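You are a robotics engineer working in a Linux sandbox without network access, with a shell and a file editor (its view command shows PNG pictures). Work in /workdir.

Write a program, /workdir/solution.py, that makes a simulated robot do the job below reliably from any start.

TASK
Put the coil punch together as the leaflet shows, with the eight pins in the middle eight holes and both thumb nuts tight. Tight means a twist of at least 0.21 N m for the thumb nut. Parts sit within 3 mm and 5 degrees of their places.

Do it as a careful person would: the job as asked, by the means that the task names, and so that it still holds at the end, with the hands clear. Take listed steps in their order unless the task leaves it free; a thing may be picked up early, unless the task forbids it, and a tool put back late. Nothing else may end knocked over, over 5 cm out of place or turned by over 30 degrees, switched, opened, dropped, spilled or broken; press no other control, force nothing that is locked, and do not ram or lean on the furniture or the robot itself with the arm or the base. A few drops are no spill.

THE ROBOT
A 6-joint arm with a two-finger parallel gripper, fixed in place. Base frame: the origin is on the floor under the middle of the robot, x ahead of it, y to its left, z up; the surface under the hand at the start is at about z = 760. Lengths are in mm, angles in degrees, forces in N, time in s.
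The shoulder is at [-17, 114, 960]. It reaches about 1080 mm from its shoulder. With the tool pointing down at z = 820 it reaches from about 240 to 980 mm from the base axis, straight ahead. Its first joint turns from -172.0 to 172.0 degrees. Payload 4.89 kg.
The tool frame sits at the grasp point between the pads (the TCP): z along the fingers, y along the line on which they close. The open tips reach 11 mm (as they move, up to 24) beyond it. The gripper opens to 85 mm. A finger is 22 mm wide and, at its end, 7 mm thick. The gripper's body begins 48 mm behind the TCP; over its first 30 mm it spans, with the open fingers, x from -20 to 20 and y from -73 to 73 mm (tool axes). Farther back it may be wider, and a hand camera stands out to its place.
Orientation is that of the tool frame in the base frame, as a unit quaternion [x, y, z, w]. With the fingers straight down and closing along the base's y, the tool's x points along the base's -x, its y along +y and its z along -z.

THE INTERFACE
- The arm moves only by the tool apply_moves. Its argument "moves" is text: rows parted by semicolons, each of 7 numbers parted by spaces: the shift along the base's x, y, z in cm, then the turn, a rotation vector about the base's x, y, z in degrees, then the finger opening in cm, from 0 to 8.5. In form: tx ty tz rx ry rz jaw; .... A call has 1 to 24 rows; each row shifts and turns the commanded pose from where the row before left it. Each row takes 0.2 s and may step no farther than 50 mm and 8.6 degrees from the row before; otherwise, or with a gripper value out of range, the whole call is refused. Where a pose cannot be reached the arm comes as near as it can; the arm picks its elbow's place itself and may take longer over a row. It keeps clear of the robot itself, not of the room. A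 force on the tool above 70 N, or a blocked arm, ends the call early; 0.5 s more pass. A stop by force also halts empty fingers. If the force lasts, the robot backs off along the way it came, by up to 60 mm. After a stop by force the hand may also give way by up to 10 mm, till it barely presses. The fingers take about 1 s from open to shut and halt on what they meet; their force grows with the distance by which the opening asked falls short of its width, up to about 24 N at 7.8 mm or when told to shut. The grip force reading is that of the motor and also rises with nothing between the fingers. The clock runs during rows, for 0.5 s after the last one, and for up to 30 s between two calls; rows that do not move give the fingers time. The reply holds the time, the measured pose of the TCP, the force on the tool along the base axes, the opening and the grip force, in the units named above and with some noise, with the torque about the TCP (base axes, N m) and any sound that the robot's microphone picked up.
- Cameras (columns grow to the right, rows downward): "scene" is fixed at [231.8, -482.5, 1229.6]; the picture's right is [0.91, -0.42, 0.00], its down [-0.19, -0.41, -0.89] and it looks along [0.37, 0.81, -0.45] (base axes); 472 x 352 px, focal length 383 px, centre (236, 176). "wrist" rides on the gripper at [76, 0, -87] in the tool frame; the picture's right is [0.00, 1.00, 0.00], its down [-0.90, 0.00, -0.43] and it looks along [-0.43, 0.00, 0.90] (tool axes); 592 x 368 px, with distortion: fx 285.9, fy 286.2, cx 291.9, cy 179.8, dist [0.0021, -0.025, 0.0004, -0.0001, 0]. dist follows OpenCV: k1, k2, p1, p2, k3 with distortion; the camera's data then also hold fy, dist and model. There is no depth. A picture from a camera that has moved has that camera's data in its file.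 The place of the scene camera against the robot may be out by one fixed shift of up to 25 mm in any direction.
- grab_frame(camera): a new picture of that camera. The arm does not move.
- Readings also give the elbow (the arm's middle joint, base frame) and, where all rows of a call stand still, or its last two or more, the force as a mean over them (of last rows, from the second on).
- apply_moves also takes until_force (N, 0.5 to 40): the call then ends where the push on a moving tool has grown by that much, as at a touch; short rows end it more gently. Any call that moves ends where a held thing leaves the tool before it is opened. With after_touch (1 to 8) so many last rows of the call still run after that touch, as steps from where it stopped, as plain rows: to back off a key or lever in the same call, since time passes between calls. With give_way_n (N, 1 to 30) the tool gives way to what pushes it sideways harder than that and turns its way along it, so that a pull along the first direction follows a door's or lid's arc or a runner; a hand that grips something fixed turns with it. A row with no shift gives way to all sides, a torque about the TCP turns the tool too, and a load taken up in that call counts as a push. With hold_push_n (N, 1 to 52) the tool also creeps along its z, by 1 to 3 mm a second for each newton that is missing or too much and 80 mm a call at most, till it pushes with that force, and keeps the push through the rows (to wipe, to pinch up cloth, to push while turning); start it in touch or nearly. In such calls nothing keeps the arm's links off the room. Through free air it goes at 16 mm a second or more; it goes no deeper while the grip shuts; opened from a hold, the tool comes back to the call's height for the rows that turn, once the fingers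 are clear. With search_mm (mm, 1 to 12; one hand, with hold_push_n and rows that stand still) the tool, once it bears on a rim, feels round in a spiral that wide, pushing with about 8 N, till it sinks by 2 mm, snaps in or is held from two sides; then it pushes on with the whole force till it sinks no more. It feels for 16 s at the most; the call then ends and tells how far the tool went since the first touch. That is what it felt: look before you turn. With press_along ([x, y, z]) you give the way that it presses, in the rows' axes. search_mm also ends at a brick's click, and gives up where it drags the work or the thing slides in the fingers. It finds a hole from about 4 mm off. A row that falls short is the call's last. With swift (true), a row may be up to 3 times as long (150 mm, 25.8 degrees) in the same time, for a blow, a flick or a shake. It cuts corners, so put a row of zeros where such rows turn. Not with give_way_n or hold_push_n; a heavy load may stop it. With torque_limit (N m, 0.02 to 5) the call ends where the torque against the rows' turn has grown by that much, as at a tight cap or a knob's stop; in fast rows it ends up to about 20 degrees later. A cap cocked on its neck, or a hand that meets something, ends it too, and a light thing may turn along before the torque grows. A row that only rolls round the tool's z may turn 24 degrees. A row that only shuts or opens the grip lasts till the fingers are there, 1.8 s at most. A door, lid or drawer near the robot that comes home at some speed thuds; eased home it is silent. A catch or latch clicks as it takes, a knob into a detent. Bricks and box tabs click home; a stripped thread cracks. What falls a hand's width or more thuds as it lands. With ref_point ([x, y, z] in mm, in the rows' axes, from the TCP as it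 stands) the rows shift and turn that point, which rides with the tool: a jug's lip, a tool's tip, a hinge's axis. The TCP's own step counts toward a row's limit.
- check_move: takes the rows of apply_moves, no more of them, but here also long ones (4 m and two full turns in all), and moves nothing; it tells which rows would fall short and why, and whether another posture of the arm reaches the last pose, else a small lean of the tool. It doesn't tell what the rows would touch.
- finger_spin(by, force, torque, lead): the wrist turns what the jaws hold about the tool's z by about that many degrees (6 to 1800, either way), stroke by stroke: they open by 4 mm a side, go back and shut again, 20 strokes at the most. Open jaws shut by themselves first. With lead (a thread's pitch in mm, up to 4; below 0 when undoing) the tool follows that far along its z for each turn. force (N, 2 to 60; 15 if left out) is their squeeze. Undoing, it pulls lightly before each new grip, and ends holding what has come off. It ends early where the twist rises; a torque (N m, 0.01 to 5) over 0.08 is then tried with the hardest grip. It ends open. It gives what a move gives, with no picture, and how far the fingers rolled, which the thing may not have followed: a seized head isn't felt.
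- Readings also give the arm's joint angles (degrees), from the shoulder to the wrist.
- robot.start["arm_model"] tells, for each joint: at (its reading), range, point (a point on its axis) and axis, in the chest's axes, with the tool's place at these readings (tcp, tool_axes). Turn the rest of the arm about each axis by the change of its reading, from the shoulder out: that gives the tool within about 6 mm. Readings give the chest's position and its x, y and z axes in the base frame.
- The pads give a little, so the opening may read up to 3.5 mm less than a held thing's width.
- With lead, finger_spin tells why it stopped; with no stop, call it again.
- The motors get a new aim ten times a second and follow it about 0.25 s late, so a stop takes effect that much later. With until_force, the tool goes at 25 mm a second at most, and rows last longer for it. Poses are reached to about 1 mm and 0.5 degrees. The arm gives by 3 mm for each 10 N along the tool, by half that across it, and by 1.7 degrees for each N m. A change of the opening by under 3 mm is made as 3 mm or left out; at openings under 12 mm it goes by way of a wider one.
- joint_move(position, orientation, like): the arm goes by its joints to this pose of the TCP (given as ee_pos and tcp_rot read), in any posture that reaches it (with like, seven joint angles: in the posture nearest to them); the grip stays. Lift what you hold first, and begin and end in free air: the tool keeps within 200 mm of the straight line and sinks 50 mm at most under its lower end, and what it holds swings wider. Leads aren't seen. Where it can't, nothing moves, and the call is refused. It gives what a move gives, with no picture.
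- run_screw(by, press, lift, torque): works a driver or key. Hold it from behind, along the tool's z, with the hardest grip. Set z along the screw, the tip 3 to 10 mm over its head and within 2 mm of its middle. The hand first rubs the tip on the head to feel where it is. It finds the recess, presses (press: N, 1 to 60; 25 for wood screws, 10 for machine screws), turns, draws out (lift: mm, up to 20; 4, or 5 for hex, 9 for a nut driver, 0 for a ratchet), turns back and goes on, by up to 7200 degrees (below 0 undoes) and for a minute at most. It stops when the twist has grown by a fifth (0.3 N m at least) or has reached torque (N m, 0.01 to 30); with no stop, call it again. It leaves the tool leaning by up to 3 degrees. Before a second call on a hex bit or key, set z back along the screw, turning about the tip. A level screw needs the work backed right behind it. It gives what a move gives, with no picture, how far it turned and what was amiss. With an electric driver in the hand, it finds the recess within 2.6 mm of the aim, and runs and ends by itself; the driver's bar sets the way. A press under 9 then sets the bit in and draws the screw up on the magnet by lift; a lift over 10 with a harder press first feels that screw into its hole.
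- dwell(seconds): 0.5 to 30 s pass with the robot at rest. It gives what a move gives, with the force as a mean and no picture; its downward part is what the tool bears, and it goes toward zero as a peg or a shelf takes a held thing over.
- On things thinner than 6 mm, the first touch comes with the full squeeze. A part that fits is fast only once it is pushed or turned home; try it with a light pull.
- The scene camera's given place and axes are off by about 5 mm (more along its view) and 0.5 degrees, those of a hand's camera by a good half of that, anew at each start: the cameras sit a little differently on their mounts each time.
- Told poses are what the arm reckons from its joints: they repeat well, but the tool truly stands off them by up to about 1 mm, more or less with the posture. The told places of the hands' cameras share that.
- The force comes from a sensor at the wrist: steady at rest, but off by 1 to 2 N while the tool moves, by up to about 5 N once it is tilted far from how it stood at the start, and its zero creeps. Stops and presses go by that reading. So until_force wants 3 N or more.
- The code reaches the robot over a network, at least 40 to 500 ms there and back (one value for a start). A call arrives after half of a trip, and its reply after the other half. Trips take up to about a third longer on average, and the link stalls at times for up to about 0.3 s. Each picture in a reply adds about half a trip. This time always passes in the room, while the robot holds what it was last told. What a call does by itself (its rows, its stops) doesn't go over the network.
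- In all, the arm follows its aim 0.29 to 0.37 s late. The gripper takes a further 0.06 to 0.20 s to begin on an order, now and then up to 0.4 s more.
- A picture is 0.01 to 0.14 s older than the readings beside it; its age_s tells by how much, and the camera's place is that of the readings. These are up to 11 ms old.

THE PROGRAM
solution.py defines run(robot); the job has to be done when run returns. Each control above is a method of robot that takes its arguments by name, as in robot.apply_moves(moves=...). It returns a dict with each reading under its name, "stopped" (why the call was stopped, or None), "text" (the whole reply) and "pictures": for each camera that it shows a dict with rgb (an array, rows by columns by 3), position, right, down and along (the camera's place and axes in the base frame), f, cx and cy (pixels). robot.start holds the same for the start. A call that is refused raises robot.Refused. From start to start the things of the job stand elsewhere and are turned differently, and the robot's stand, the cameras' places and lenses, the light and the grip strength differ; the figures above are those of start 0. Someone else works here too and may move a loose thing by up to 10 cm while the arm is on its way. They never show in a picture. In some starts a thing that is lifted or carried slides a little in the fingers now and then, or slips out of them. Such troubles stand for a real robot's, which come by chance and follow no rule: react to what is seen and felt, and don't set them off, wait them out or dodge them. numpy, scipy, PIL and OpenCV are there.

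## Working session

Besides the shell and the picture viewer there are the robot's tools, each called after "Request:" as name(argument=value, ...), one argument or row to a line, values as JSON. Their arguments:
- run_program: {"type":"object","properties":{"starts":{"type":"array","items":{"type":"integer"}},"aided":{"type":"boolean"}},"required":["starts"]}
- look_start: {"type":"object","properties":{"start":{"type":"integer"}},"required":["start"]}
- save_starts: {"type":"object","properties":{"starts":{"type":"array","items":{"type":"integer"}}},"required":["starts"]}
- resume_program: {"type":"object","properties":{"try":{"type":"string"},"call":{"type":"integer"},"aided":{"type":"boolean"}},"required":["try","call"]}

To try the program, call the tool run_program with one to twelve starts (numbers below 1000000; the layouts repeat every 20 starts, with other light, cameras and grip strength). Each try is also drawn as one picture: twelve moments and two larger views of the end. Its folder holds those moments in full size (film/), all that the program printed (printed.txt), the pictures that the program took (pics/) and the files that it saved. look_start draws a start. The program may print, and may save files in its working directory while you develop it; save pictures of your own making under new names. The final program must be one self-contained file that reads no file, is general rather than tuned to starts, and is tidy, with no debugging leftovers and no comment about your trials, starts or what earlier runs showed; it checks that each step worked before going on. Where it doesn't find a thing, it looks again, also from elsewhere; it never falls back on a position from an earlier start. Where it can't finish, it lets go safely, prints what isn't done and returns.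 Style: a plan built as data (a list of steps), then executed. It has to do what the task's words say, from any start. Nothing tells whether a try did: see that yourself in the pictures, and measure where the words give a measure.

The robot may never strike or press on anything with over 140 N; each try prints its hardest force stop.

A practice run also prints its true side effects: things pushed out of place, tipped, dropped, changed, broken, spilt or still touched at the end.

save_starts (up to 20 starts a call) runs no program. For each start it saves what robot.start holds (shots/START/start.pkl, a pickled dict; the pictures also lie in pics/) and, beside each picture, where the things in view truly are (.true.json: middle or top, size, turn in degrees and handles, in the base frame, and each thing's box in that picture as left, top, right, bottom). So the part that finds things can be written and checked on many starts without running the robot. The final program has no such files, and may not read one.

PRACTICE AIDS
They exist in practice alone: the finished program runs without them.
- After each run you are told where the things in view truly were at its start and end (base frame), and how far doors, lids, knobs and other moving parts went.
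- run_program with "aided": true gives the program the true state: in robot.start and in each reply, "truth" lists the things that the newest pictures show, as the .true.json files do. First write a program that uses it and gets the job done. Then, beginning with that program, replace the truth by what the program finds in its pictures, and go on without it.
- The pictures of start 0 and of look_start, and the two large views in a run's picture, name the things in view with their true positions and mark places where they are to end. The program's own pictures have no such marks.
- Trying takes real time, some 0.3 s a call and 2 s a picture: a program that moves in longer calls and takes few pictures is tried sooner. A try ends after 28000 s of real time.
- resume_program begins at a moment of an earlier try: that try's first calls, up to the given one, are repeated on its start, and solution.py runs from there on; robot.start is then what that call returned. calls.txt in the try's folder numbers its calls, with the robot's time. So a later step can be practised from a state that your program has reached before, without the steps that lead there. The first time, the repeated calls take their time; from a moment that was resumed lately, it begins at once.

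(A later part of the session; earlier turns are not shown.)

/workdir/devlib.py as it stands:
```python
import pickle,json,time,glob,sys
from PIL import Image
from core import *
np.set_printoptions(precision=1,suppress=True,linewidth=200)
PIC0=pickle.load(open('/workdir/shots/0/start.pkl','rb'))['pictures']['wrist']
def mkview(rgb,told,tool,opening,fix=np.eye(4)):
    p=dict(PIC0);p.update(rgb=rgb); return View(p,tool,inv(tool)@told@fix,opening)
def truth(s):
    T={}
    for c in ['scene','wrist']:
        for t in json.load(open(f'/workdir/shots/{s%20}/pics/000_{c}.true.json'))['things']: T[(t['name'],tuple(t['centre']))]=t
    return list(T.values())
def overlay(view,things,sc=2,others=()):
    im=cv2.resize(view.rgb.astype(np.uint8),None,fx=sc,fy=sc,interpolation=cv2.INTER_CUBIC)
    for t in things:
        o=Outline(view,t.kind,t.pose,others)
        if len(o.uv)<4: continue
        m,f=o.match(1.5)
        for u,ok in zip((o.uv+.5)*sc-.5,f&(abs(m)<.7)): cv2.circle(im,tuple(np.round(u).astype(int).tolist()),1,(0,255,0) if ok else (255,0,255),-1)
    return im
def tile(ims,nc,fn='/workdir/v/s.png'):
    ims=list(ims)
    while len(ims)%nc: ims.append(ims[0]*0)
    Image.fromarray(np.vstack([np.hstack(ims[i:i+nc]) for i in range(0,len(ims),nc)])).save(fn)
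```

View /workdir/runs/055_start105/film.png

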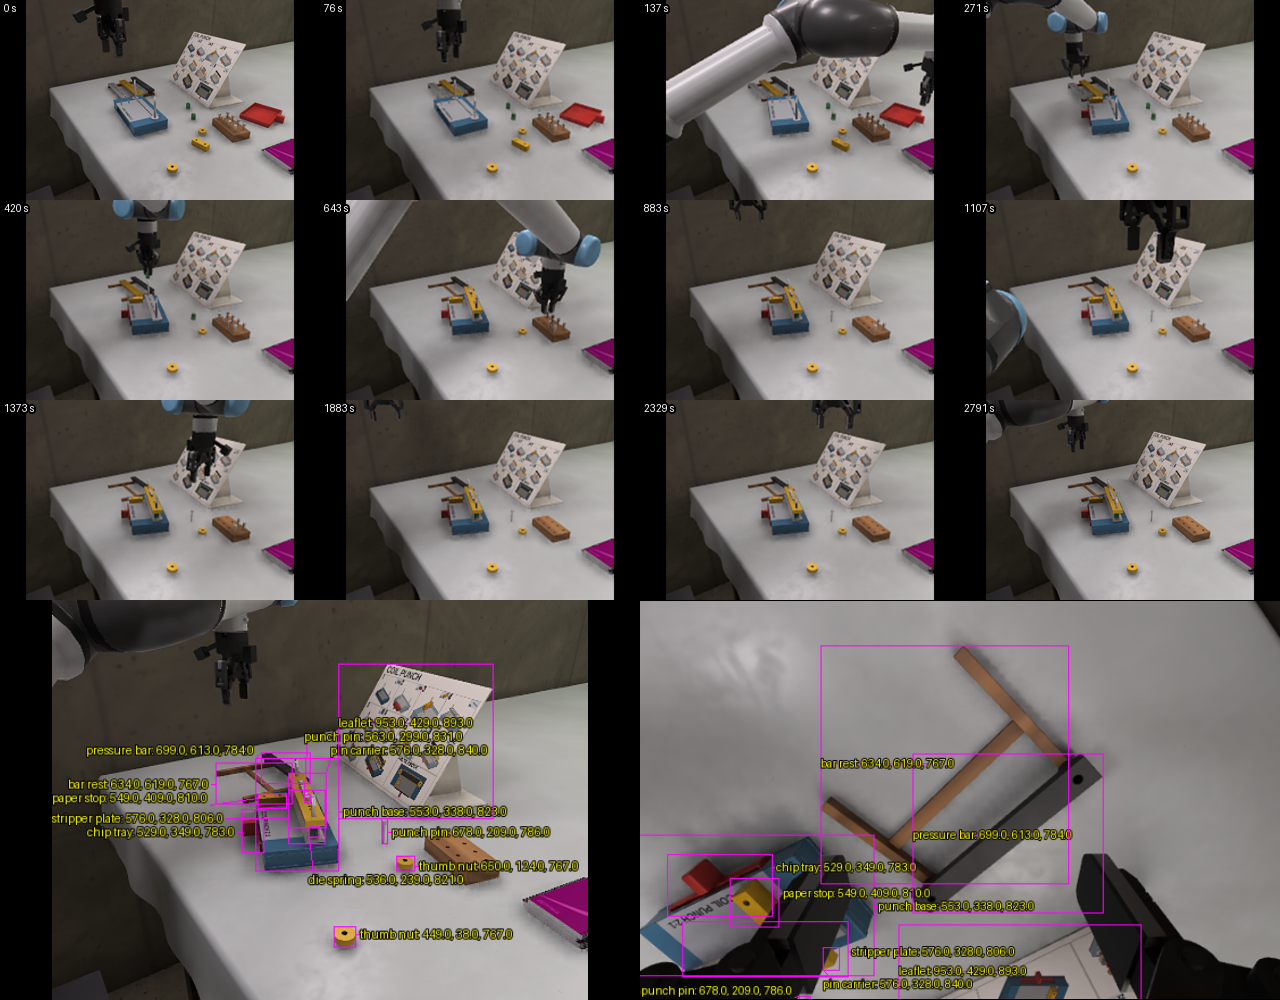

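```bash
cd /workdir && cat src/g_hand.py
```

```text
# ---------------------------------------------------------------- looking, carrying, taking and letting go

OVERHEAD = TABLE + 360      # the hand passes over everything here, the leaflet too
CARRY = TABLE + 150         # what is carried passes over the posts here
LOOK = 70.0                 # a part is measured from this far above its grip
RAKE = 45.0                 # a part that cannot be gripped is drawn this far
NEST_DROP = 17.0            # a pin that is put back is let go this far above the bottom of its nest
FEELERS = [(0, 0), (0, 0)] + [0.8 * pose(yaw=angle)[:2, 0] for angle in (0, 180, 60, 240, 120, 300)]


def overlook(point):
    """A tool pose from which the camera looks down at a point of the table."""
    radius, azimuth = np.hypot(*point), np.degrees(np.arctan2(point[1], point[0]))
    reach = np.clip(radius - 35, 380, 780)
    lean = max(0.0, np.degrees(np.arctan2(radius - reach + 76, 445)) - 14)
    return pose(yaw=azimuth) @ pose(reach, 0, OVERHEAD) @ DOWN @ turn(y=-0.8 * lean)


class Hand:
    """The arm at the bench."""

    def __init__(self, robot):
        self.arm = Arm(robot)
        self.chain = self.arm.chain
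        self.bench = self.lost = None
        self.held = self.grip = self.hold = None        # `hold` is the held thing's pose in the tool's frame
        self.doubt = 0                                  # how far it may hang lower than that
        self.misses = []                                # tool poses at which the fingers got no hold

    # -- moving

    def body(self):
        """Points on the hand and its load, in the tool's frame."""
        points = hand_skin(round(self.arm.jaw))
        return np.vstack([points, apply(self.hold, self.held.kind.skin)]) if self.held else points

    def ways(self, goal, points):
        """Waypoints to the goal: straight if it is near, else over the top and ever wider round the leaflet."""
        start = self.arm.aim
        if apart(start, goal) < 90 and angle_between(start, goal) < 30:
            yield [goal]
        for level in (CARRY, CARRY + 60, OVERHEAD - 60):
            ends = [self.chain.within_reach(raised(T, max(0.0, level - apply(T, points)[:, 2].min())))
                    for T in (start, goal)]
            yield ends + [goal]
            for detour in (70, 140, 220):
                inner = [self.chain.drawn_in(T, min(detour, max(0, np.hypot(*T[:2, 3]) - 450))) for T in ends]
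                yield [ends[0], *inner, ends[1], goal]

    def travel(self, goal):
        points = self.body()[::2]
        obstacles = self.bench.obstacles(without=[self.held])
        margin = min(18.0, 0.8 * gap(obstacles, points, [self.arm.aim, goal]))
        for way in self.ways(goal, points) if gap(obstacles, points, [goal]) > 2.5 else ():
            poses = self.chain.through(self.arm.aim, way)
            if (gap(obstacles, points, self.chain.through(self.arm.aim, way, 20)) >= margin
                    and self.chain.reaches(*poses[::2]) and self.arm.can_follow(poses)):
                arrived = self.arm.follow(poses, rest=1)
                self.check_hold()
                if not arrived:
                    raise Trouble(f"the arm stopped on its way ({self.arm.reply['stopped']})")
                return
        raise Trouble("there is no free way for the hand")

    def withdraw(self):
        """Draws the hand straight up into free air."""
        height = CARRY - apply(self.arm.aim, self.body())[:, 2].min()
        if height > 0:
            self.arm.move(self.chain.within_reach(raised(self.arm.aim, height)), step=8, until_force=30)
        self.check_hold()

    def strain(self, T, rise, grip, obstacles):
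        """The cost of coming down to a pose from that far above, or None if it is out of reach or too tight."""
        skin, cant = hand_skin(round(grip.opening)), abs(T[2, 1])
        missed = sum(apart(T, miss) < 12 and abs(T[:3, 1] @ miss[:3, 1]) > 0.9 for miss in self.misses)
        if missed > 1 or cant > 0.5 or (apply(T, skin)[:, 2] < TABLE + np.where(skin[:, 2] < -20, 8, -1.2)).any():
            return None
        low = self.chain.solve(T)
        high = None if low is None or abs(low[5]) > 157 else self.chain.solve(raised(T, rise))
        if high is None or self.chain.forward(low)[1][3:, 2].min() < TABLE + 85:
            return None
        room = gap(obstacles, skin, [raised(T, h) for h in (0, rise / 2, rise)])
        if room < 5 and headroom(obstacles, apply(T, skin)) < -1.2:
            return None
        posture = abs(low[5]) / 30 + max(0.0, 45 - high[2]) / 4 + abs(low[4] - 90) / 6
        return 150 / max(room, 4) + 30 * cant + 15 * missed + posture

    # -- looking

    def view(self):
        view = self.arm.view()
        if self.held:
            self.held.pose = view.tool @ self.hold
            view.load = copy(self.held)
        return view

    def chart(self, views, middle, half):
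        return Map(views, np.subtract(middle, half), np.add(middle, half), self.bench.leaflet)

    def find_leaflet(self):
        self.arm.move(raised(self.arm.aim, OVERHEAD - self.arm.aim[2, 3]), jaw=85)
        views = []
        for azimuth in (12, -20, 40, -5, 25):
            self.arm.move(pose(yaw=azimuth) @ pose(460, 0, OVERHEAD) @ DOWN @ turn(y=-42), rest=1)
            views.append(self.view())
            T, score = find_leaflet(views, pose(850, 100, TABLE, -90), (300, 750), 20, 26, 18)
            T, score = find_leaflet(views, T, (40, 30), 5, 10, 10)
            if score > 0.5 - 0.04 * len(views):
                self.bench = Bench(leaflet_thing(T))
                return
        raise Trouble("the leaflet is not to be seen")

    def overview(self, offset=(0, 0)):
        """Pictures of the whole table, which runs to both sides of the leaflet."""
        x, y = self.bench.leaflet.pose[:2, 3]
        views = []
        for i, side in enumerate((130, -130, -390, -650)):
            for ahead in (470, 720, 970)[::1 - 2 * (i % 2)]:
                if ahead < x or side < -150:
                    self.arm.move(overlook(np.add((ahead, y + side), offset)), rest=1)
                    views.append(self.view())
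        return views

    def whole_table(self):
        return (725, self.bench.leaflet.pose[1, 3] - 185), (475, 665)

    def calibrate(self):
        """Looks at the base with the hand turned three ways and moved aside, to find the camera's true mount."""
        base = self.bench.base
        above = self.chain.within_reach(pose(*base.pose[:2, 3], TABLE + 250, self.chain.azimuth(base.pose)) @ DOWN)
        above = self.chain.drawn_in(above, 30)
        views = []
        for T in (above @ pose(yaw=-90), above, raised(above @ pose(50, 40), 30), above @ pose(yaw=90)):
            self.travel(T)
            views.append(self.view())
        self.arm.mount, base.pose = calibrate(views, base.pose, self.arm.mount)

    def sight(self, thing, views, reach=12.0, swing=5.0):
        """Measures a thing near its known pose. Tells whether it is there."""
        fit = measure(views, thing.kind, thing.pose, reach, swing, self.bench.others(thing))
        there = fit.good(0.72 if thing.kind is BASE else 0.5)
        if there:
            thing.move_to(fit.pose)
        return there

    def look_round(self, point, level):
        """Views of a point of the table from three sides, with the hand at that level or as near it as is safe."""
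        above = pose(*point, level, self.chain.azimuth(pose(*point))) @ DOWN
        obstacles, views = self.bench.obstacles(), []
        for yaw in (-100, 0, 100):
            stands = (self.chain.within_reach(self.chain.drawn_in(raised(above @ pose(yaw=yaw) @ pose(x=35), up), back))
                      for up, back in ((0, 0), (40, 0), (40, 50), (90, 60), (140, 80)))
            for stand in stands:
                if gap(obstacles, self.body(), [stand]) > 25:
                    self.travel(stand)
                    views.append(self.view())
                    break
        return views

    def find_in_nest(self, pin):
        block = self.bench.all_of(BLOCK)[0]
        block.move_to(self.track_down(block))
        views = self.look_round(block.pose[:2, 3], CARRY + 20)
        self.sight(block, views)
        others = [thing for thing in self.bench.things if thing is not pin]
        for nest in self.bench.empty_nests():
            if refine(views, PIN, nest, (1, 1, 0.5, 1, 1, 0), others).good(0.6, 40):
                pin.pose = nest
                block.riders.append(pin)
                return True
        return False

    def search(self, thing):
        """Seeks a thing that is not where it was."""
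        self.lost = thing
        if not self.held:
            self.arm.grip(85)
        self.bench.detach(thing)
        if not (thing.kind is PIN and self.find_in_nest(thing)):
            thing.move_to(self.track_down(thing))
        self.lost = None

    def track_down(self, thing):
        """The pose of a thing, sought round its last place first and then all over the table."""
        kind, middle = thing.kind, thing.middle[:2, 3]
        known = [other for other in self.bench.things if other is not thing and other not in thing.riders]
        known.append(self.bench.leaflet)
        for nearby in (True, False):
            if nearby:
                views, window, height = self.look_round(middle, OVERHEAD), (middle, 190 + kind.radius), 140
            else:
                views, window, height = self.overview() + self.overview((-60, 110)), self.whole_table(), 36
            found = self.chart(views, *window).find(kind, known, like=thing) if kind in STOCK else []
            upright = [other.pose for other in found]
            if kind in MARKS:
                for guess in hunt(views, kind, known, *window, height, upright)[:3]:
                    likely = any(apart(guess.pose, T) < 10 for T in upright)
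                    if self.confirm(thing, guess.pose, known, 0.48 if likely else 0.58):
                        return thing.pose
            elif upright:
                return upright[0]
        thing.pose = pose(*middle, TABLE)
        raise Trouble(f"the {kind.name} is not to be found")

    def confirm(self, thing, guess, known, support):
        """Takes a close look at where a fallen thing seems to lie. Tells whether it is there."""
        kind, thing.pose = thing.kind, guess
        spot = thing.middle[:2, 3]
        views = self.look_round(spot, CARRY + 20)
        fits = hunt(views, kind, known, spot, kind.radius + 45, 140, [guess])
        if not (fits and fits[0].good(support)):
            return False
        thing.pose = squared_up(kind, fits[0].pose)
        self.bench.note_floor(self.chart(views, spot, kind.radius + 80))
        return True

    # -- taking and letting go

    def check_hold(self):
        if self.held and self.arm.opening < max(self.grip.width - 5, 0.8):
            thing, self.held = self.held, None
            thing.pose = self.arm.pose @ self.hold
            self.lost = thing
            raise Trouble(f"the {thing.kind.name} has slipped out of the fingers")

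    def taking(self, kind, T, grip, obstacles):
        """The cheapest of the poses that are the same as this one for that grip, as (cost, pose), or None."""
        options = [(self.strain(T @ other @ grip.tool, LOOK, grip, obstacles), T @ other) for other in TURNS[kind]]
        return min((option for option in options if option[0] is not None), key=lambda option: option[0], default=None)

    def choose(self, thing, options, obstacles):
        """The grip of the best (cost, grip) option that can be had where the thing lies, or None."""
        best = None
        for cost, grip in sorted(options, key=lambda option: option[0]):
            if best and cost > best[0] - 5:
                break
            take = self.taking(thing.kind, thing.pose, grip, obstacles)
            if take and (not best or cost + take[0] < best[0]):
                best = (cost + take[0], take[1], grip)
                if thing.kind.is_round:
                    break
        if best:
            thing.pose = best[1]
        return best and best[2]

    def approach(self, thing, grip):
        """Looks at a thing from above its grip. Tells whether it lies as the grip was chosen for."""
        before = thing.pose
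        self.travel(raised(thing.pose @ grip.tool, LOOK))
        self.arm.grip(grip.opening)
        if not self.sight(thing, [self.view()]):
            self.search(thing)
            return False
        return thing.is_at(before, 8, 4)

    def close_on(self, thing, goal, grip, above=35.0):
        """Comes down round a thing and shuts the fingers on it, if they have got far enough past its top."""
        self.arm.settle(raised(goal, above), across=0.4, height=0.6, heading=0.3)
        if self.arm.move(raised(self.arm.aim, 4 - above), step=3, until_force=6):
            self.arm.rise(-4, step=1, until_force=4)
        skin = apply(inv(self.arm.pose), thing.skin)
        overlap = fingertip(grip.opening) - skin[abs(skin[:, 0]) < 11, 2].min(initial=100)
        if (self.arm.pose - goal)[2, 3] < 2.2 or overlap > 7:
            self.arm.grip(0)
            if -4.5 < self.arm.opening - grip.width < 2.5:
                return
        self.misses.append(goal)
        self.lost = thing
        self.arm.grip(grip.opening)
        self.arm.move(raised(goal, LOOK))
        raise Trouble(f"the fingers did not get hold of the {thing.kind.name}")

    def take(self, thing, grip):
        self.close_on(thing, thing.pose @ grip.tool, grip)
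        self.bench.detach(thing)
        self.held, self.grip, self.doubt = thing, grip, 0
        off = six_of(inv(self.arm.pose) @ thing.pose @ grip.tool)
        self.hold = motion(off * (1, 0, 1, 0, 1, 0)) @ inv(grip.tool)       # the pads centre and square it

    def lift(self, height=LOOK):
        free = self.arm.rise(min(height, 30), step=5, until_force=25)
        if free and height > 30:
            self.arm.rise(height - 30)
        self.check_hold()
        if not free:
            raise Trouble(f"the {self.held.kind.name} is caught")

    def weigh_up(self, view):
        """Measures how the thing sits in the fingers, where it may have slid or swung."""
        view = copy(view)
        view.load = None
        kind, T = self.held.kind, view.tool @ self.hold
        pads = inv(self.hold) @ pose(z=fingertip(self.grip.width) - 6)
        yaw = 0.0 if kind.is_round else 0.5
        fit = refine([view], kind, T, (0.7, 0.7, 0.4, 0.4, 0.7, yaw), pivot=pads)
        for down, margin in ((0, 0.13), (8, 0.25 if kind.is_round else 0.13)):
            if not fit.good(0.7):
                slid = sweep([view], kind, T, (9, 0, down, 0, 18, 0), pivot=pads)
                other = refine([view], kind, slid, (1, 0.7, 0.6 + down / 8, 0.4, 2, yaw), pivot=pads)
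                if other.support > fit.support + margin:
                    fit, self.doubt = other, 6
        if fit.good(0.45, 15):
            self.hold = inv(view.tool) @ fit.pose
        return fit.good(0.45, 15)

    def touched_at(self, level):
        """The held thing bears on that level. That tells its distance, which the camera judges least well."""
        ray = apply(self.arm.pose @ self.hold, (0, 0, 0)) - (self.arm.pose @ self.arm.mount)[:3, 3]
        miss = level - 0.4 - (self.arm.pose @ self.hold)[2, 3]
        if self.held.kind.is_round and 1.5 < abs(miss) < 12:
            self.hold = inv(self.arm.pose) @ shifted(self.arm.pose @ self.hold, ray * miss / ray[2])

    def let_go(self, rise=LOOK):
        thing, self.held = self.held, None
        thing.pose = self.arm.pose @ self.hold
        self.arm.grip(self.grip.opening)
        self.arm.move(self.chain.within_reach(raised(self.arm.aim, rise)), step=20, rest=1)

    def set_down(self, place):
        """Puts the held thing on the table."""
        thing = self.held
        if thing.kind is PIN and place[2, 3] > TABLE + NEST_DROP:
            return self.put_in_nest(place) or self.put_away(nests=False)
        self.travel(raised(place @ inv(self.hold), LOOK))
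        self.weigh_up(self.view())
        goal = place @ inv(self.hold)
        self.arm.move(raised(goal, LOOK), raised(goal, 55))
        if not self.arm.move(raised(goal, 4), step=4, until_force=6) and self.height_over(place) > 9 + self.doubt:
            self.lift()
            raise Trouble(f"something is in the way where the {thing.kind.name} was to be put down")
        self.arm.rise(-12 - self.doubt, step=1, until_force=3)
        self.let_go()
        thing.pose = place
        if not self.sight(thing, [self.view()]):
            self.search(thing)

    def put_in_nest(self, place):
        """Brings the tip of the held pin into a nest of the block, and lets it slide home. Tells whether it did."""
        pin, block = self.held, self.bench.all_of(BLOCK)[0]
        seat = inv(block.pose) @ place
        for offset in FEELERS:
            self.travel(raised(block.pose @ seat @ inv(self.hold), 45))
            view = self.view()
            self.weigh_up(view)
            self.sight(block, [view], 6)
            self.arm.settle(raised(block.pose @ seat @ pose(*offset) @ inv(self.hold), 11), self.hold[:3, 3], 0.3)
            if self.arm.rise(-14, step=1, until_force=4):
                self.let_go()
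                pin.pose = raised(block.pose @ seat, -NEST_DROP)
                block.riders.append(pin)
                return True
            self.touched_at(TABLE + 28)
            self.lift(30)
        return False

    def height_over(self, place):
        return (self.arm.pose @ self.hold)[2, 3] - place[2, 3]

    # -- moving things on the table

    def free_places(self, thing, kept_clear=()):
        """Places for a thing on bare cloth within easy reach, the best first. It swings round with the arm."""
        room = self.bench.room([other for other in self.bench.things if other is not thing] + list(kept_clear))
        spots = np.unique(np.round(self.bench.bare / 20) * 20, axis=0)
        spare = room(spots) - thing.kind.radius
        reach = np.linalg.norm(spots - self.chain.points[0, :2], axis=1)
        cost = np.linalg.norm(spots - thing.pose[:2, 3], axis=1) - 5 * np.minimum(spare, 70)
        usable = (spare > 20) & (reach > 380 + thing.kind.radius) & (reach < 860 - thing.kind.radius)
        places = []
        for spot in spots[usable][np.argsort(cost[usable])]:
            place = pose(*spot, TABLE)
            if len(places) < 8 and all(apart(place, other) > 50 for other in places):
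                swing = self.chain.azimuth(place) - self.chain.azimuth(thing.pose)
                places.append(place @ pose(yaw=yaw_of(thing.pose) + swing))
        return places

    def havens(self, thing, nests=True):
        """Places from which a part is easier to take: upright ones first, then those that lead to standing it up."""
        kind, free = thing.kind, self.free_places(thing)
        if kind is not PIN:
            yield from (place @ pose(yaw=yaw) for place in free for yaw in ((0,) if kind.is_round else (35, -35, 0)))
        elif nests:
            yield from (raised(nest, NEST_DROP) for nest in self.bench.empty_nests())
        if kind in LYING:
            obstacles = self.bench.obstacles(without=[thing])
            for lift, place, yaw in product((0, 6), free, (180, 120, 240, 70, 290)):
                T = pose(*place[:3, 3], self.chain.azimuth(place) + yaw) @ LYING[kind]
                if self.taking(kind, T, RIGHTING[kind][0], obstacles):
                    yield raised(T, lift)
            yield from (place @ kind.tipped(180) if kind is NUT else place for place in free)
        if kind.is_long:
            yield from (place @ kind.tipped(roll=roll) for roll in (45, -45, 62, -62) for place in free)

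    def put_away(self, nests=True):
        """Puts whatever the fingers hold on a free place."""
        thing = self.held
        thing.pose = self.arm.pose @ self.hold
        obstacles = self.bench.obstacles(without=[thing])
        for place in self.havens(thing, nests):
            put = self.taking(thing.kind, place, self.grip, obstacles)
            if put:
                return self.set_down(put[1])
        raise Trouble(f"there is no place for the {thing.kind.name}")

    def carry(self, thing, places):
        """Moves a thing to the first of these places that the hand can serve, if it still lies where it did."""
        kind, obstacles = thing.kind, self.bench.obstacles(without=[thing])
        takes = [(take[0] + grip.cost, take[1], grip) for grip in MOVING_GRIPS[kind]
                 for take in [self.taking(kind, thing.pose, grip, obstacles)] if take]
        takes.sort(key=lambda take: take[0])
        for place in places if takes else ():
            for _, turned, grip in takes:
                put = self.taking(kind, place, grip, obstacles)
                if put:
                    thing.pose = turned
                    if self.approach(thing, grip):
                        self.take(thing, grip)
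                        self.lift()
                        self.set_down(put[1])
                    return
        self.rake(thing)

    def raking_pose(self, thing, way, obstacles):
        """The tool's pose with the shut fingers on a thing, as near its top as there is room, or None."""
        top = raised(thing.middle, 40)[:3, 3]
        for spot in thing.skin[np.argsort(np.linalg.norm(thing.skin - top, axis=1))[:120:5]]:
            options = []
            for grip in RAKING_GRIPS:
                goal = pose(*spot) @ grip.tool
                costs = [self.strain(shifted(goal, shift), LOOK, grip, obstacles) for shift in (0, way)]
                if None not in costs:
                    options.append((sum(costs) + 3 * grip.cost, goal))
            if options:
                return min(options, key=lambda option: option[0])[1]
        return None

    def rake(self, thing):
        """Draws a thing that no grip fits toward open ground, with the shut fingers pressed on it."""
        skin, obstacles = thing.skin, self.bench.obstacles(without=[thing])
        beside = cKDTree(obstacles.data[obstacles.data[:, 2] > skin[:, 2].min() + 2.5])

        def merit(way):
            room = sum(gap(beside, skin, [pose(*way * share)]) for share in (0.2, 0.5, 1))
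            return room - 0.3 * abs(np.hypot(*(thing.pose[:3, 3] + way)[:2]) - 680)

        way = max((pose(yaw=heading)[:3, 0] * RAKE for heading in ROUND), key=merit)
        goal = self.raking_pose(thing, way, obstacles)
        self.lost = thing
        if goal is None or any(thing in other.riders for other in self.bench.things):
            raise Trouble(f"there is no grip for the {thing.kind.name}")
        self.travel(raised(goal, LOOK))
        self.arm.grip(0)
        if self.arm.rise(10 - LOOK, step=3, until_force=4):
            self.arm.rise(-16, step=1, until_force=4)
        self.arm.move(shifted(self.arm.aim, way), step=3, hold_push_n=6, press_along=[0, 0, -1])
        self.arm.move(raised(self.arm.pose, LOOK), step=20)
        self.search(thing)

    def post_grip(self, T, post, shift, obstacles):
        """The tool's pose for pulling on a post of the base at this pose, or None. The pads face the pull."""
        at = pose(*apply(T, (post, ROW, 0)), np.degrees(np.arctan2(shift[1], shift[0])) - 90)
        options = []
        for grip in POST_GRIPS:
            costs = [self.strain(shifted(at @ grip.tool, way), 90, grip, obstacles) for way in (0, shift)]
            if None not in costs:
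                options.append((sum(costs), at @ grip.tool))
        return min(options, key=lambda option: option[0], default=(None, None))[1]

    def drag(self, post, shift):
        """Pulls the base along the table by a post, if it still stands where it did."""
        base, grip = self.bench.base, POST_GRIPS[0]
        before, obstacles = base.pose, self.bench.obstacles(without=[base])
        goal = self.post_grip(before, post, shift, obstacles)
        if goal is None:
            raise Trouble("there is no room for the hand at the post")
        self.travel(raised(goal, 90))
        self.arm.grip(grip.opening)
        if not self.sight(base, [self.view()]):
            self.search(base)
        goal = self.post_grip(base.pose, post, shift, obstacles)
        if goal is None or not base.is_at(before, 8, 4):
            return
        self.close_on(base, goal, grip, 80)
        start = self.arm.pose
        self.arm.rise(5, step=1, until_force=25)        # it slides more smoothly with some of its weight taken
        self.arm.move(shifted(self.arm.aim, shift), step=4, until_force=25)
        self.arm.move(shifted(self.arm.pose, -shift / np.linalg.norm(shift)), rest=1)
        base.move_to(dragged(base.pose, post, (self.arm.pose - start)[:3, 3] * (1, 1, 0) + 1e-3)[-1])
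        self.arm.grip(grip.opening)
        self.arm.rise(90, step=20)
        self.search(base)
```

```bash
cd /workdir && cat src/d2_hunt.py; cat t_h.py; ./lg 055_start105 | sed -n 190,206p
```

```text
# ---------------------------------------------------------------- finding fallen things

def lattice(x, y, z):
    return grid(*map(np.atleast_1d, (x, y, z))).astype(float)


def slab_rim(length, width, z, grow):
    x, y = (np.linspace(3 - half, half - 3, 7 if half > 20 else 3) for half in (length, width))
    return np.vstack([lattice(x, both(width + grow), z), lattice(both(length + grow), y, z)])


def drum_rim(radius, *levels):
    return np.vstack([circle(0, 0, z, radius, 8)[:, :3] for z in levels])


def tilts(pitches, rolls=(0,)):
    return [turn(x=roll) @ turn(y=pitch) for pitch in pitches for roll in rolls]


@dataclass
class Marks:
    """What gives a fallen part away."""
    inner: list         # points that have its colour, the first one near its middle
    outer: list         # points that lack it
    attitudes: list
    step: float         # between the headings to try
    swaps: list         # turns after which it looks much the same


BORES = np.r_[HOLES[5], np.delete(HOLES, (5, 8)), POSTS]
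TAB = np.arange(66, 82, 3)      # where the tray's handle stands out
FLAT, ON_EDGE = tilts(span(40, 5)), [T @ turn(x=90) for T in tilts(span(10, 5))]
MARKS = {
    TRAY: Marks([(0, 0, 5), slab_rim(74, 56, 14, -3), lattice(span(2, 2), -TAB, 22)],
                [slab_rim(74, 56, 14, 6), lattice(span(2, 2), TAB, 22)], tilts(span(30, 15), span(30, 15)), 5, []),
    STOP: Marks([(0, 0, 12), slab_rim(10, 28, 12, -3)], [slab_rim(10, 28, 12, 6)],
                tilts((0, 45, 90), span(30, 15)), 10, [(0, 90, 0)]),
    STRIPPER: Marks([lattice(BORES, 0, 6)],
                    [lattice(BORES + 6.35, 0, 6), lattice(BORES[::2], both(9), 6), lattice([HOLES[8]] * 3, 0, 6)],
                    FLAT, 2, [(0, 0, 180)]),
    CARRIER: Marks([(0, 0, 8), slab_rim(115, 17, 8, -3)], [slab_rim(115, 17, 8, 6)], FLAT + ON_EDGE, 2.5,
                   [(0, 0, 180), (90, 0, 0), (0, 127.3, 127.3)]),
    BAR: Marks([(0, 0, 17), slab_rim(115, 14, 17, -3)], [slab_rim(115, 14, 17, 6)], FLAT + ON_EDGE, 2.5,
               [(180, 0, 0), (90, 0, 0), (-90, 0, 0)]),
    SPRING: Marks([(0, 0, 12), drum_rim(5.5, 4, 21)], [drum_rim(16.5, 4, 21)], tilts((0, 45, 90)), 20, []),
    NUT: Marks([(9, 0, 10), drum_rim(11.7, 10)], [drum_rim(22.7, 10)], tilts(range(0, 181, 36)), 30, [(0, 180, 0)]),
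    PIN: Marks([lattice(0, 0, (25, 3, 8, 14, 19, 31, 37, 43, 48)), lattice(0, both(2.5), 46)],
               [lattice(0, both(7), (3, 14, 25, 35)), lattice(0, both(10), 46), lattice(0, 0, (-6, -10, 57, 61))],
               tilts(np.arange(26.5, 150, 12)), 6, [(0, 180, 0)]),
}


class Space:
    """How well several views agree on the colour of a kind, in the cells of the space over a window of the table."""
    CELL = np.array([2.0, 2.0, 3.0])

    def __init__(self, views, kind, known, middle, half, height):
        self.kind, self.low = kind, np.r_[np.subtract(middle, half), TABLE]
        size = np.r_[np.multiply(half, (2, 2)), height]
        self.value = np.zeros(np.ceil(size / self.CELL).astype(int), np.float32)
        layers = [self.layer(view, known) for view in views]
        covers = [thing for thing in known if thing.kind.colour != "print"]
        for cells in np.array_split(np.arange(self.value.size), self.value.size // 150000 + 1):
            points = self.low + np.c_[np.unravel_index(cells, self.value.shape)] * self.CELL
            likely = sum(self.read(view, layer, points) > 0.15 for view, layer in zip(views, layers)) > 1
            cells, points, total, count = cells[likely], points[likely], 0, 0
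            for view, layer in zip(views, layers) if likely.any() else ():
                colour = self.read(view, layer, points)
                seen = colour >= 0
                seen[seen] = view.shows(points[seen], covers, -0.5)
                total, count = total + seen * np.sqrt(abs(colour) + 0.02), count + seen
            self.value.flat[cells] = (total / np.maximum(count, 2)) ** 2

    def layer(self, view, known):
        """The colour in a view, damped on known things that have it too, and -1 on the fingers and the leaflet."""
        layer = cv2.GaussianBlur(view.colour(self.kind.colour), (0, 0), 0.7)
        for thing in known:
            glints = thing.kind.glints if self.kind is PIN else []
            alike = thing.kind.solids if thing.kind.colour == self.kind.colour else glints
            if alike:
                layer[view.silhouette(thing.pose, alike, 1.5)] *= 0.2
            if thing.kind.colour == "print":
                layer[view.silhouette(thing.pose, thing.kind.solids, 8)] = -1
        return np.where(view.fingers, -1, layer)

    @staticmethod
    def read(view, layer, points):
        uv = view.project(points)
        return np.where(view.inside(uv), layer[tuple(view.pixel(uv).T)], -1)

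    def guesses(self, places, each):
        """The poses that explain the colour best: for some places, a few that differ in their turn."""
        marks = MARKS[self.kind]
        inner, outer = np.vstack(marks.inner), np.vstack(marks.outer)
        cells = np.argwhere(self.value > 0.55)
        cells = cells[np.argsort(-self.value[tuple(cells.T)] * np.random.uniform(0.7, 1, len(cells)))[:8000]]
        turns = [pose(yaw=yaw) @ attitude for attitude in marks.attitudes for yaw in np.arange(0, 360, marks.step)]
        pad = np.ceil((self.kind.radius + 45) / self.CELL).astype(int)
        value = np.pad(np.uint8(250 * self.value), np.c_[pad, pad])
        strides = np.array(value.strides)
        spots, at = np.vstack([inner, outer]) - inner[0], (cells + pad) @ strides
        weights = np.float32(np.r_[np.full(len(inner), 1 / len(inner)), np.full(len(outer), -1 / len(outer))]) / 250
        offsets = [np.rint(apply(T, spots) / self.CELL).astype(int) @ strides for T in turns]
        scores = np.zeros((len(turns), len(cells)), np.float32)
        for row, offset in zip(scores, offsets):
            row[:] = value.ravel()[at[:, None] + offset] @ weights
        points, found = self.low + cells * self.CELL, []
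        axes = np.array([T[:3, 2] if self.kind.is_round else T[:3, :3].ravel() / 2 ** 0.5 for T in turns])
        for _ in range(places):
            if not scores.size or scores.max() < 0.25:
                break
            near = np.linalg.norm(points - points[scores.max(0).argmax()], axis=1) < 18
            local, least = scores[:, near], 0.75 * scores.max()
            scores[:, near] = 0
            for _ in range(each):
                which, where = np.unravel_index(local.argmax(), local.shape)
                if local[which, where] > least:
                    found.append(shifted(turns[which] @ pose(*-inner[0]), points[near][where]))
                    local[np.linalg.norm(axes - axes[which], axis=1) < 0.45] = 0
        return found


def solid_at(things, points, grow):
    """Which points lie inside these things."""
    inside = np.zeros(len(points), bool)
    for thing in things:
        local = apply(inv(thing.pose), points)
        for solid in thing.kind.solids:
            inside |= solid.holds(local, grow)
    return inside


def fit_freely(views, kind, T, others):
    """Fits all freedoms of a thing that lies roughly at a pose, or in another attitude that looks much the same."""
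    spin = 0 if kind.is_round else 1
    if kind.is_long:
        T = sweep(views, kind, T, (8, 3, 8, 0, 4, 2), others, kind.middle)
    elif kind is not PIN:
        T = sweep(views, kind, T, (5, 4, 6, 12, 14, 10 * spin), others, kind.middle)
    fits = []
    for swap in [(0, 0, 0)] + MARKS[kind].swaps:
        alike = nudged(T, (0, 0, 0, *swap), kind.middle)
        if kind.is_long:
            alike = sweep(views, kind, alike, (2, 5, 5, 36, 1, 1), others, kind.middle)
        fits.append(trace_pin(views, alike, (2.5, 2.5, 3, 14, 6), others) if kind is PIN
                    else refine(views, kind, alike, (3, 3, 3, 6, 6, 6 * spin), others, kind.middle))
    return max(fits, key=lambda fit: fit.support)


def hunt(views, kind, known, middle, half, height, hints=()):
    """Fits at different places, the best first, for a thing that may lie in any attitude and on anything."""
    fits = []
    for T in [*hints, *Space(views, kind, known, middle, half, height).guesses(5, 4)]:
        others = [thing for thing in known if apart(thing.pose, T) < thing.kind.radius + kind.radius + 80]
        nearest = sorted(views, key=lambda view: apart(view.tool, T))[:4]
        fit = fit_freely(nearest, kind, T, others)
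        skin = apply(fit.pose, kind.skin)
        if skin[:, 2].min() > TABLE + 4 and not solid_at(others, skin - (0, 0, 3), 1).any():
            fit.support *= 0.8
        slack = 0.02 * (nearest[0].eye[2] - TABLE)
        if fit.good(0.35, 30) and skin[:, 2].min() > TABLE - slack and solid_at(others, skin, -1.5).mean() < 0.1:
            fits.append(fit)
    fits.sort(key=lambda fit: -fit.support * fit.count ** 0.2)
    middles = [fit.pose @ kind.middle for fit in fits]
    return [fit for i, fit in enumerate(fits) if all(apart(middles[i], better) > 30 for better in middles[:i])]


from show import *
import re
def case(r,n):
    ns,k,known,mid,half,h=pickle.load(open(f'{rundir(r)}/h{n:03d}.pkl','rb'))
    views=[load(r,i) for i in ns]; known=[Thing(KINDS[a],T) for a,T in known]+[leaflet_thing(views[0].leaf)]
    tr={}
    for i in ns:
        for t in pickle.load(open(f'{rundir(r)}/v{i:03d}.pkl','rb'))['truth'] or []:
            if t['name']==k and all(np.linalg.norm(o.middle[:3,3]-t['centre'])>8 for o in known if o.kind.name==k): tr[tuple(t['centre'])]=(t['tilt'],t['yaw'])
    return views,KINDS[k],known,mid,half,h,tr
def fmt(f,kind): return '%s t%.0f y%.0f %.2f/%d'%(((f.pose@kind.middle)[:3,3]).round(),tilt_of(f.pose),yaw_of(f.pose),f.support,f.count)
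if __name__=='__main__':
  for r in sys.argv[1:]:
    r,_,only=r.partition(':')
    for d in sorted(glob.glob(f'/workdir/runs/{r}*')):
      rr=d.split('/')[-1]
      for fn in sorted(glob.glob(d+'/h*.pkl')):
        n=int(fn[-7:-4])
        if only and n not in eval(only+','): continue
        *a,tr=case(rr,n); t=time.time(); fs=hunt(*a)
        print(rr[:12],n,a[1].name,len(a[0]),'v %.1fs'%(time.time()-t),'TRUE',tr,'\n    ',' | '.join(fmt(f,a[1]) for f in fs[:3]))
[415] fit measure punch pin [59] d [-0.17 0.09 -0. 0. -0. 0.] at [762.5 88.6 764.] 75.27 sup 0.90/50
[415] take punch pin w 11 tilt 0 tool tilt 0
[419] settle [-0.32 0.19 -0.] [-0.09 -0.07 -0.1]
[420] move 11 {6} OK z 74.6 F [-0.1 0. 1.1] M [-0.01 -0.01 0.02] w 22.9
[421] move 4 {4} OK z 70.5 F [0.1 -0.5 1.1] M [0.07 0.01 0.02] w 22.9
[423] move 6 {25} OK z 101.0 F [0.1 0.2 -0.2] M [-0.02 0.02 -0.01] w 10.7
[426] SOUND thud
[426] move 26 {} STOP row 17: the held thing left the tool z 217.7 F [0.9 -0.4 0.] M [0.08 0.12 0.] w 0.0
[426] TROUBLE the punch pin has slipped out of the fingers
[447] fit measure pin block [63, 64, 65] d [0.04 -0.13 0.15 -0. 0. 0.07] at [740.9 78.3 760.2] 75.24 sup 0.95/364
[447] fit find_in_nest punch pin [63, 64, 65] d [-0.17 -0.16 0.76 1.06 -0.07 0.] at [719.8 68.1 764.9] 75.24 sup 0.18/158
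[447] fit find_in_nest punch pin [63, 64, 65] d [-0.11 -0.03 -0.24 -0.11 -0.59 0.] at [762.2 88.1 763.9] 75.24 sup 0.13/159
[447] fit find_in_nest punch pin [63, 64, 65] d [-0.18 -0.1 0.17 0.38 -0.56 0.] at [727.4 97.2 764.3] 75.24 sup 0.13/158
[447] fit find_in_nest punch pin [63, 64, 65] d [0.25 0.01 -0.27 -0.1 0.13 0.] at [769.9 117.4 763.9] 75.24 sup 0.12/152
[447] fit find_in_nest punch pin [63, 64, 65] d [-0.43 -0.07 -0.32 -0.65 -0.1 -0.] at [734.9 125.9 763.8] 75.24 sup 0.15/150
[457] HUNT punch pin [66, 67, 68] [473. 297. 820.] t160 y136 0.54/168|[677. 206. 794.] t15 y88 0.46/192
[467] HUNT punch pin [69, 70, 71] [523. 297. 844.] t45 y-150 0.39/192|[517. 260. 826.] t44 y115 0.38/176|[474. 294. 816.] t152 y140 0.38/164
```

```bash
cd /workdir && cat src/b_shapes.py; cat show.py
```

```text
# ---------------------------------------------------------------- shapes

class Box:
    def __init__(self, x, y, z):
        self.lo, self.hi = np.array([x, y, z], float).T

    def cuts(self, eye, rays, grow):
        """Which of the stretches from the eye to eye + ray pass through the solid."""
        with np.errstate(divide="ignore", invalid="ignore"):
            a, b = (self.lo - grow - eye) / rays, (self.hi + grow - eye) / rays
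        enter, leave = np.minimum(a, b).max(-1), np.maximum(a, b).min(-1)
        return (enter < leave) & (enter < 1) & (leave > 0)

    def holds(self, points, grow):
        return ((points > self.lo - grow) & (points < self.hi + grow)).all(-1)

    def skin(self, step):
        counts = np.ceil((self.hi - self.lo) / step).astype(int) + 1
        points = grid(*[np.linspace(a, b, n) for a, b, n in zip(self.lo, self.hi, counts)])
        return points[((points == self.lo) | (points == self.hi)).any(1)]


class Rod:
    """An upright cylinder."""

    def __init__(self, x, y, radius, z):
        self.xy, self.radius, self.z = np.array([x, y], float), radius, np.array(z, float)

    def cuts(self, eye, rays, grow):
        off = eye[:2] - self.xy
        a, b = (rays[..., :2] ** 2).sum(-1) + 1e-9, rays[..., :2] @ off
        root = np.sqrt(np.maximum(b * b - a * (off @ off - (self.radius + grow) ** 2), 0))
        with np.errstate(divide="ignore", invalid="ignore"):
            low, high = ((h - eye[2]) / rays[..., 2] for h in self.z + [-grow, grow])
        enter = np.maximum((-b - root) / a, np.minimum(low, high))
        leave = np.minimum((-b + root) / a, np.maximum(low, high))
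        return (enter < leave) & (enter < 1) & (leave > 0)

    def holds(self, points, grow):
        return ((np.linalg.norm(points[:, :2] - self.xy, axis=1) < self.radius + grow)
                & (abs(points[:, 2] - self.z.mean()) < np.ptp(self.z) / 2 + grow))

    def skin(self, step):
        count = int(2 * np.pi * self.radius / step) + 4
        levels = np.linspace(*self.z, int(np.ceil(np.ptp(self.z) / step)) + 1)
        return np.vstack([circle(*self.xy, z, self.radius, count)[:, :3] for z in levels])

    def flanks(self, eye):
        """The two lines of the outline, as seen from the eye."""
        off = eye[:2] - self.xy
        half = np.arccos(min(1.0, self.radius / max(np.hypot(*off), 1e-6)))
        angles = np.arctan2(off[1], off[0]) + np.array([half, -half])
        feet = self.xy + self.radius * np.c_[np.cos(angles), np.sin(angles)]
        step = max(1.5, np.ptp(self.z) / 14)
        return np.vstack([line([*p, self.z[0]], [*p, self.z[1]], step) for p in feet])


def hidden(T, solids, eye, points, grow):
    """Which points are hidden from the eye by solids at a pose."""
    back = inv(T)
    eye = apply(back, eye)
    rays = apply(back, points) - eye
    return np.any([solid.cuts(eye, rays, grow) for solid in solids], axis=0)


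def under(T, solids, xy, grow=0.0):
    """Which points of the plane have solids at a pose over them."""
    return hidden(T, solids, T[:3, 3] + (0.01, 0.01, 1e6), np.insert(xy, 2, T[2, 3] - 200, axis=-1), grow)


# Edges are tables of samples: point, direction, and whether the left side is known to be the darker.

def line(a, b, step=6.0):
    a, b = np.array(a, float), np.array(b, float)
    length = np.linalg.norm(b - a)
    n = max(3, int(length / step))
    share = (np.arange(n)[:, None] + 0.5) / n
    return np.c_[a + share * (b - a), np.tile((b - a) / length, (n, 1)), np.zeros(n)]


def circle(x, y, z, radius, n=16, hole=False):
    a = (np.arange(n) + 0.5) * 2 * np.pi / n
    c, s = np.cos(a), np.sin(a)
    return np.c_[x + radius * c, y + radius * s, np.full(n, z), -s, c, 0 * a, np.full(n, float(hole))]


def bore(x, y, depth, radius, n):
    """Both mouths of an upright hole."""
    return np.vstack([circle(x, y, depth, radius, n, True), circle(x, y, 0, radius, n, True) * [1, 1, 1, -1, -1, 1, 1]])


def rectangle(x, y, z, step=6.0):
    corners = [(x[0], y[0], z), (x[1], y[0], z), (x[1], y[1], z), (x[0], y[1], z)]
    return np.vstack([line(corners[i - 1], corners[i], step) for i in range(4)])


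def uprights(x, y, z):
    return np.vstack([line([a, b, z[0]], [a, b, z[1]], 4) for a in x for b in y])


def both(half):
    return (-half, half)


@dataclass(eq=False)
class Kind:
    """What a sort of thing looks like."""
    name: str
    solids: list
    edges: list = field(default_factory=list)
    rounds: list = field(default_factory=list)      # cylinders whose outline can be seen
    colour: str = "white"
    level: float = 0.0                              # height at which its colour is sought
    bare: list = field(default_factory=list)        # patches on it without that colour
    glints: list = field(default_factory=list)      # patches on it that look like a steel pin
    yaws: tuple = (0,)                              # headings to try, as arguments of arange
    rests: tuple = (0,)                             # heights above the table at which it may lie

    @cached_property
    def samples(self):
        return np.vstack(self.edges)

    @cached_property
    def skin(self):
        return np.vstack([solid.skin(5.0) for solid in self.solids])

    @cached_property
    def footprint(self):
        return np.unique(np.round(self.skin * [1, 1, 0] / 8) * 8, axis=0)

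    @cached_property
    def radius(self):
        return float(np.hypot(*self.skin[:, :2].T).max())

    @cached_property
    def middle(self):
        return pose(z=self.skin[:, 2].max() / 2)

    @property
    def is_round(self):
        return len(self.yaws) == 1

    @property
    def is_long(self):
        return self.radius > 100

    def seen_from(self, eye):
        return np.vstack([self.samples] + [rod.flanks(eye) for rod in self.rounds])

    def tipped(self, pitch=0.0, roll=0.0):
        """Its pose when it rests on the origin, with its top turned toward x, or rolled about x."""
        T = turn(roll, pitch) @ inv(self.middle)
        return raised(T, -apply(T, np.vstack([solid.skin(1.0) for solid in self.solids]))[:, 2].min())


@dataclass(eq=False)
class Thing:
    kind: Kind
    pose: np.ndarray
    riders: list = field(default_factory=list)      # things that sit in or on it

    def move_to(self, T):
        for rider in self.riders:
            rider.move_to(T @ inv(self.pose) @ rider.pose)
        self.pose = T

    def riders_at(self, T):
        return [Thing(rider.kind, T @ inv(self.pose) @ rider.pose) for rider in self.riders]

    @property
    def skin(self):
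        return apply(self.pose, self.kind.skin)

    @property
    def middle(self):
        return self.pose @ self.kind.middle

    def covers(self, xy, grow=0.0):
        near = np.linalg.norm(xy - self.pose[:2, 3], axis=-1) < self.kind.radius + 2 * grow + 60
        near[near] = under(self.pose, self.kind.solids, xy[near], grow)
        return near

    def is_at(self, T, distance, angle):
        return np.linalg.norm((self.pose - T)[:3, 3]) < distance and angle_between(self.pose, T) < angle


# ---------------------------------------------------------------- the parts

DECK, ROW, SHOULDER, POST_TOP = 40.0, 25.0, 107.0, 125.0
POSTS = (-98.0, 98.0)
HOLES = (np.arange(12) - 5.5) * 12.7
DOWEL_X, DOWELS = -62.5, (-48.0, -16.0)
NESTS = [(x, y) for x in (-45, -15, 15, 45) for y in (-18, 18)]

BASE = Kind(
    "punch base",
    [Box(both(125), both(65), (0, DECK))]
    + [Rod(x, ROW, 4, (DECK, POST_TOP)) for x in POSTS]
    + [Rod(x, ROW, 14, (DECK, DECK + 3)) for x in POSTS]
    + [Rod(DOWEL_X, y, 3, (DECK, DECK + 14)) for y in DOWELS],
    [rectangle(both(85), (-64.6, 47.5), DECK), rectangle(both(124.7), both(64.7), DECK - 1, 12)]
    + [circle(x, ROW, DECK, 3.25, 8, hole=True) for x in HOLES]
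    + [circle(x, ROW, DECK + 2.9, 14, 20) for x in POSTS]
    + [circle(x, ROW, POST_TOP, 3, 8) for x in POSTS],
    rounds=[Rod(x, ROW, 4, (DECK + 6, POST_TOP - 3)) for x in POSTS],
    colour="blue", level=DECK - 6, bare=[Box(both(85), (-80, 47), (0, DECK))], yaws=(0, 360, 5),
    glints=[Box(both(62), (-65, -46), (DECK - 1, DECK))] + [Rod(x, ROW, 4, (DECK, POST_TOP)) for x in POSTS])

STUD = Kind(
    "threaded end of the post", [Rod(0, 0, 4, (0, 17)), Rod(0, 0, 3, (17, 18))],
    [circle(0, 0, 18, 3.05, 20)], rounds=[Rod(0, 0, 4, (2, 16))])

TRAY = Kind(
    "chip tray",
    [Box(both(74), both(56), (0, 3)), Box(both(74), (-56, -54), (0, 20)), Box(both(74), (54, 56), (0, 20)),
     Box((-74, -72), both(56), (0, 20)), Box((72, 74), both(56), (0, 20)), Box(both(6), (-85, -57), (0, 29))],
    [rectangle(both(74.1), both(56.3), 19.8, 4), rectangle(both(73.8), both(56.1), 0.5, 8),
     rectangle(both(70.3), both(52.7), 5.1, 8), rectangle(both(6.1), (-84.7, -57), 28.8, 2.5)],
    colour="red", level=12, yaws=(0, 360, 5))

STOP = Kind(
    "paper stop", [Box(both(10), both(28), (0, 20))],
    [rectangle(both(9.9), both(27.9), 20, 3), rectangle(both(10), both(28), 0, 5),
     uprights(both(10), both(28), (0, 20))] + [bore(0, y, 20, 3.45, 14) for y in both(16)],
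    colour="yellow", level=12, yaws=(0, 180, 7.5))


def plate(name, thickness, radius, **looks):
    """A perforated plate; one mark of its row is blank, which tells its ends apart."""
    return Kind(
        name, [Box(both(115), both(17), (0, thickness))],
        [rectangle(both(115), both(17), thickness), rectangle(both(115), both(17), 0, 12)]
        + [bore(x, 0, thickness, radius, 10) for x in np.delete(HOLES, 8)]
        + [bore(x, 0, thickness, 4.35, 16) for x in POSTS],
        yaws=(0, 180, 2.5), rests=(14, 0), **looks)


STRIPPER = plate("stripper plate", 6, 3.65, colour="hole", level=6)
CARRIER = plate("pin carrier", 12, 3.12, colour="yellow", level=7)

BAR = Kind(
    "pressure bar", [Box(both(115), both(14), (11, 21))] + [Rod(x, 0, 11, (0, 11)) for x in POSTS],
    [rectangle(both(114.8), both(13.8), 21, 4), rectangle(both(114.8), both(13.8), 11, 8)]
    + [circle(x, 0, 21, 4.55, 24, hole=True) for x in POSTS],
    colour="dark", level=16, yaws=(0, 180, 2.5), rests=(14, 3, 0))

SPRING = Kind(
    "die spring", [Rod(0, 0, 8.5, (0, 25))],
    [circle(0, 0, 23.6, 5.9, 12, hole=True), circle(0, 0, 23.6, 8.4, 20), circle(0, 0, 0.6, 8.5, 40)],
    rounds=[Rod(0, 0, 8.5, (2, 23))], colour="green", level=13)

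NUT = Kind(
    "thumb nut", [Rod(0, 0, 14.7, (4.7, 15)), Rod(0, 0, 8.5, (0, 4.7))],
    [circle(0, 0, 15, 4.2, 20, hole=True), circle(0, 0, 15, 14.6, 32), circle(0, 0, 4.7, 14.6, 20),
     circle(0, 0, 0, 8.5, 16), circle(0, 0, 0, 4.2, 16)],
    colour="yellow", level=8)

PIN = Kind(
    "punch pin", [Rod(0, 0, 3, (0, 41)), Rod(0, 0, 5.5, (41, 51))],
    [circle(0, 0, 50.9, 5.2, 20), circle(0, 0, 41, 5.35, 20), circle(0, 0, 0.5, 2.6, 16)],
    rounds=[Rod(0, 0, 3.1, (2, 40)), Rod(0, 0, 5.45, (41, 51))], colour="steel", level=46)

BLOCK = Kind(
    "pin block", [Box(both(62), both(34), (0, 28))],
    [rectangle(both(61.9), both(33.9), 27.9, 4), rectangle(both(62), both(34), 0, 8),
     uprights(both(62), both(34), (0, 28))],
    colour="brown", level=16, yaws=(0, 180, 5))


def fingertip(opening):
    """How far the tips reach beyond the tool's origin."""
    return 24.3 - 57.15 + np.sqrt(57.15 ** 2 - (opening / 2 - 5.7) ** 2)


def hand(opening):
    """The gripper with its camera, in the tool's frame."""
    tip, side = fingertip(opening), opening / 2
    solids = [Box(both(20), both(73), (-85, -48)), Rod(0, 0, 40, (-300, -75)),
              Box((-56, 110), both(20), (-120, -78))]
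    for half, inner, outer, low, high in ((11, 0, 7, 0, 38), (11, 7, 14, 6, 36), (13, 4, 22, 33, 46),
                                          (20, 0, 34, 44, 58), (20, -6, 46, 58, 75)):
        for sign in both(1):
            y = sorted(sign * np.minimum([side + inner, side + outer], [60, 73]))
            solids.append(Box(both(half), y, (tip - high, tip - low)))
    return solids


@lru_cache(maxsize=None)
def hand_skin(opening):
    return np.vstack([solid.skin(6.0) for solid in hand(opening)])


# The leaflet: x to its right, y up the sheet. Its drawings are (x, y, half width, half height).
SHEET_SIZE, SHEET_LEAN = (420, 303), 30.0
DRAWINGS = [(-152, 220, 36, 18), (-55, 212, 34, 18), (50, 212, 42, 22), (151, 215, 34, 18),
            (-152, 125, 34, 16), (-52, 128, 34, 20), (50, 120, 40, 20), (151, 126, 30, 22),
            (-152, 38, 28, 18), (-28, 55, 42, 26), (125, 55, 53, 28), (-115, 287, 82, 9)]


from devlib import *
KINDS={k.name:k for k in (BASE,TRAY,STOP,STRIPPER,CARRIER,BAR,SPRING,NUT,PIN,BLOCK)}
def rundir(r): return glob.glob(f'/workdir/runs/{r}*')[0]
def load(r,n):
    d=pickle.load(open(f'{rundir(r)}/v{n:03d}.pkl','rb')); v=mkview(*d['v'])
    if d['load']: v.load=Thing(KINDS[d['load'][0]],d['load'][1])
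    v.things=[Thing(KINDS[k],T) for k,T in d['things']]; v.leaf=d['leaf']
    return v
if __name__=='__main__':
    r=sys.argv[1]; sc=float(sys.argv[2]); nc=int(sys.argv[3]); crop=eval(sys.argv[4]) or (0,592,0,368); ims=[]
    for a in sys.argv[5:]:
        v=load(r,int(a.rstrip('o')))
        if a.endswith('o'):
            im=overlay(v,[],sc); 
            for t in v.things:
                w=copy(v); own=v.load and np.allclose(t.pose,v.load.pose)
                if own: w.load=None
                o=Outline(w,t.kind,t.pose,[x for x in v.things if x is not t and not(own)])
                for u in (o.uv+.5)*sc-.5: cv2.circle(im,tuple(np.round(u).astype(int).tolist()),1,(255,0,255),-1)
        else: im=overlay(v,[],sc)
        im=im[int(crop[2]*sc):int(crop[3]*sc),int(crop[0]*sc):int(crop[1]*sc)].copy(); cv2.putText(im,a,(4,16),0,.5,(255,0,0),2); ims.append(im)
    tile(ims,nc)
```

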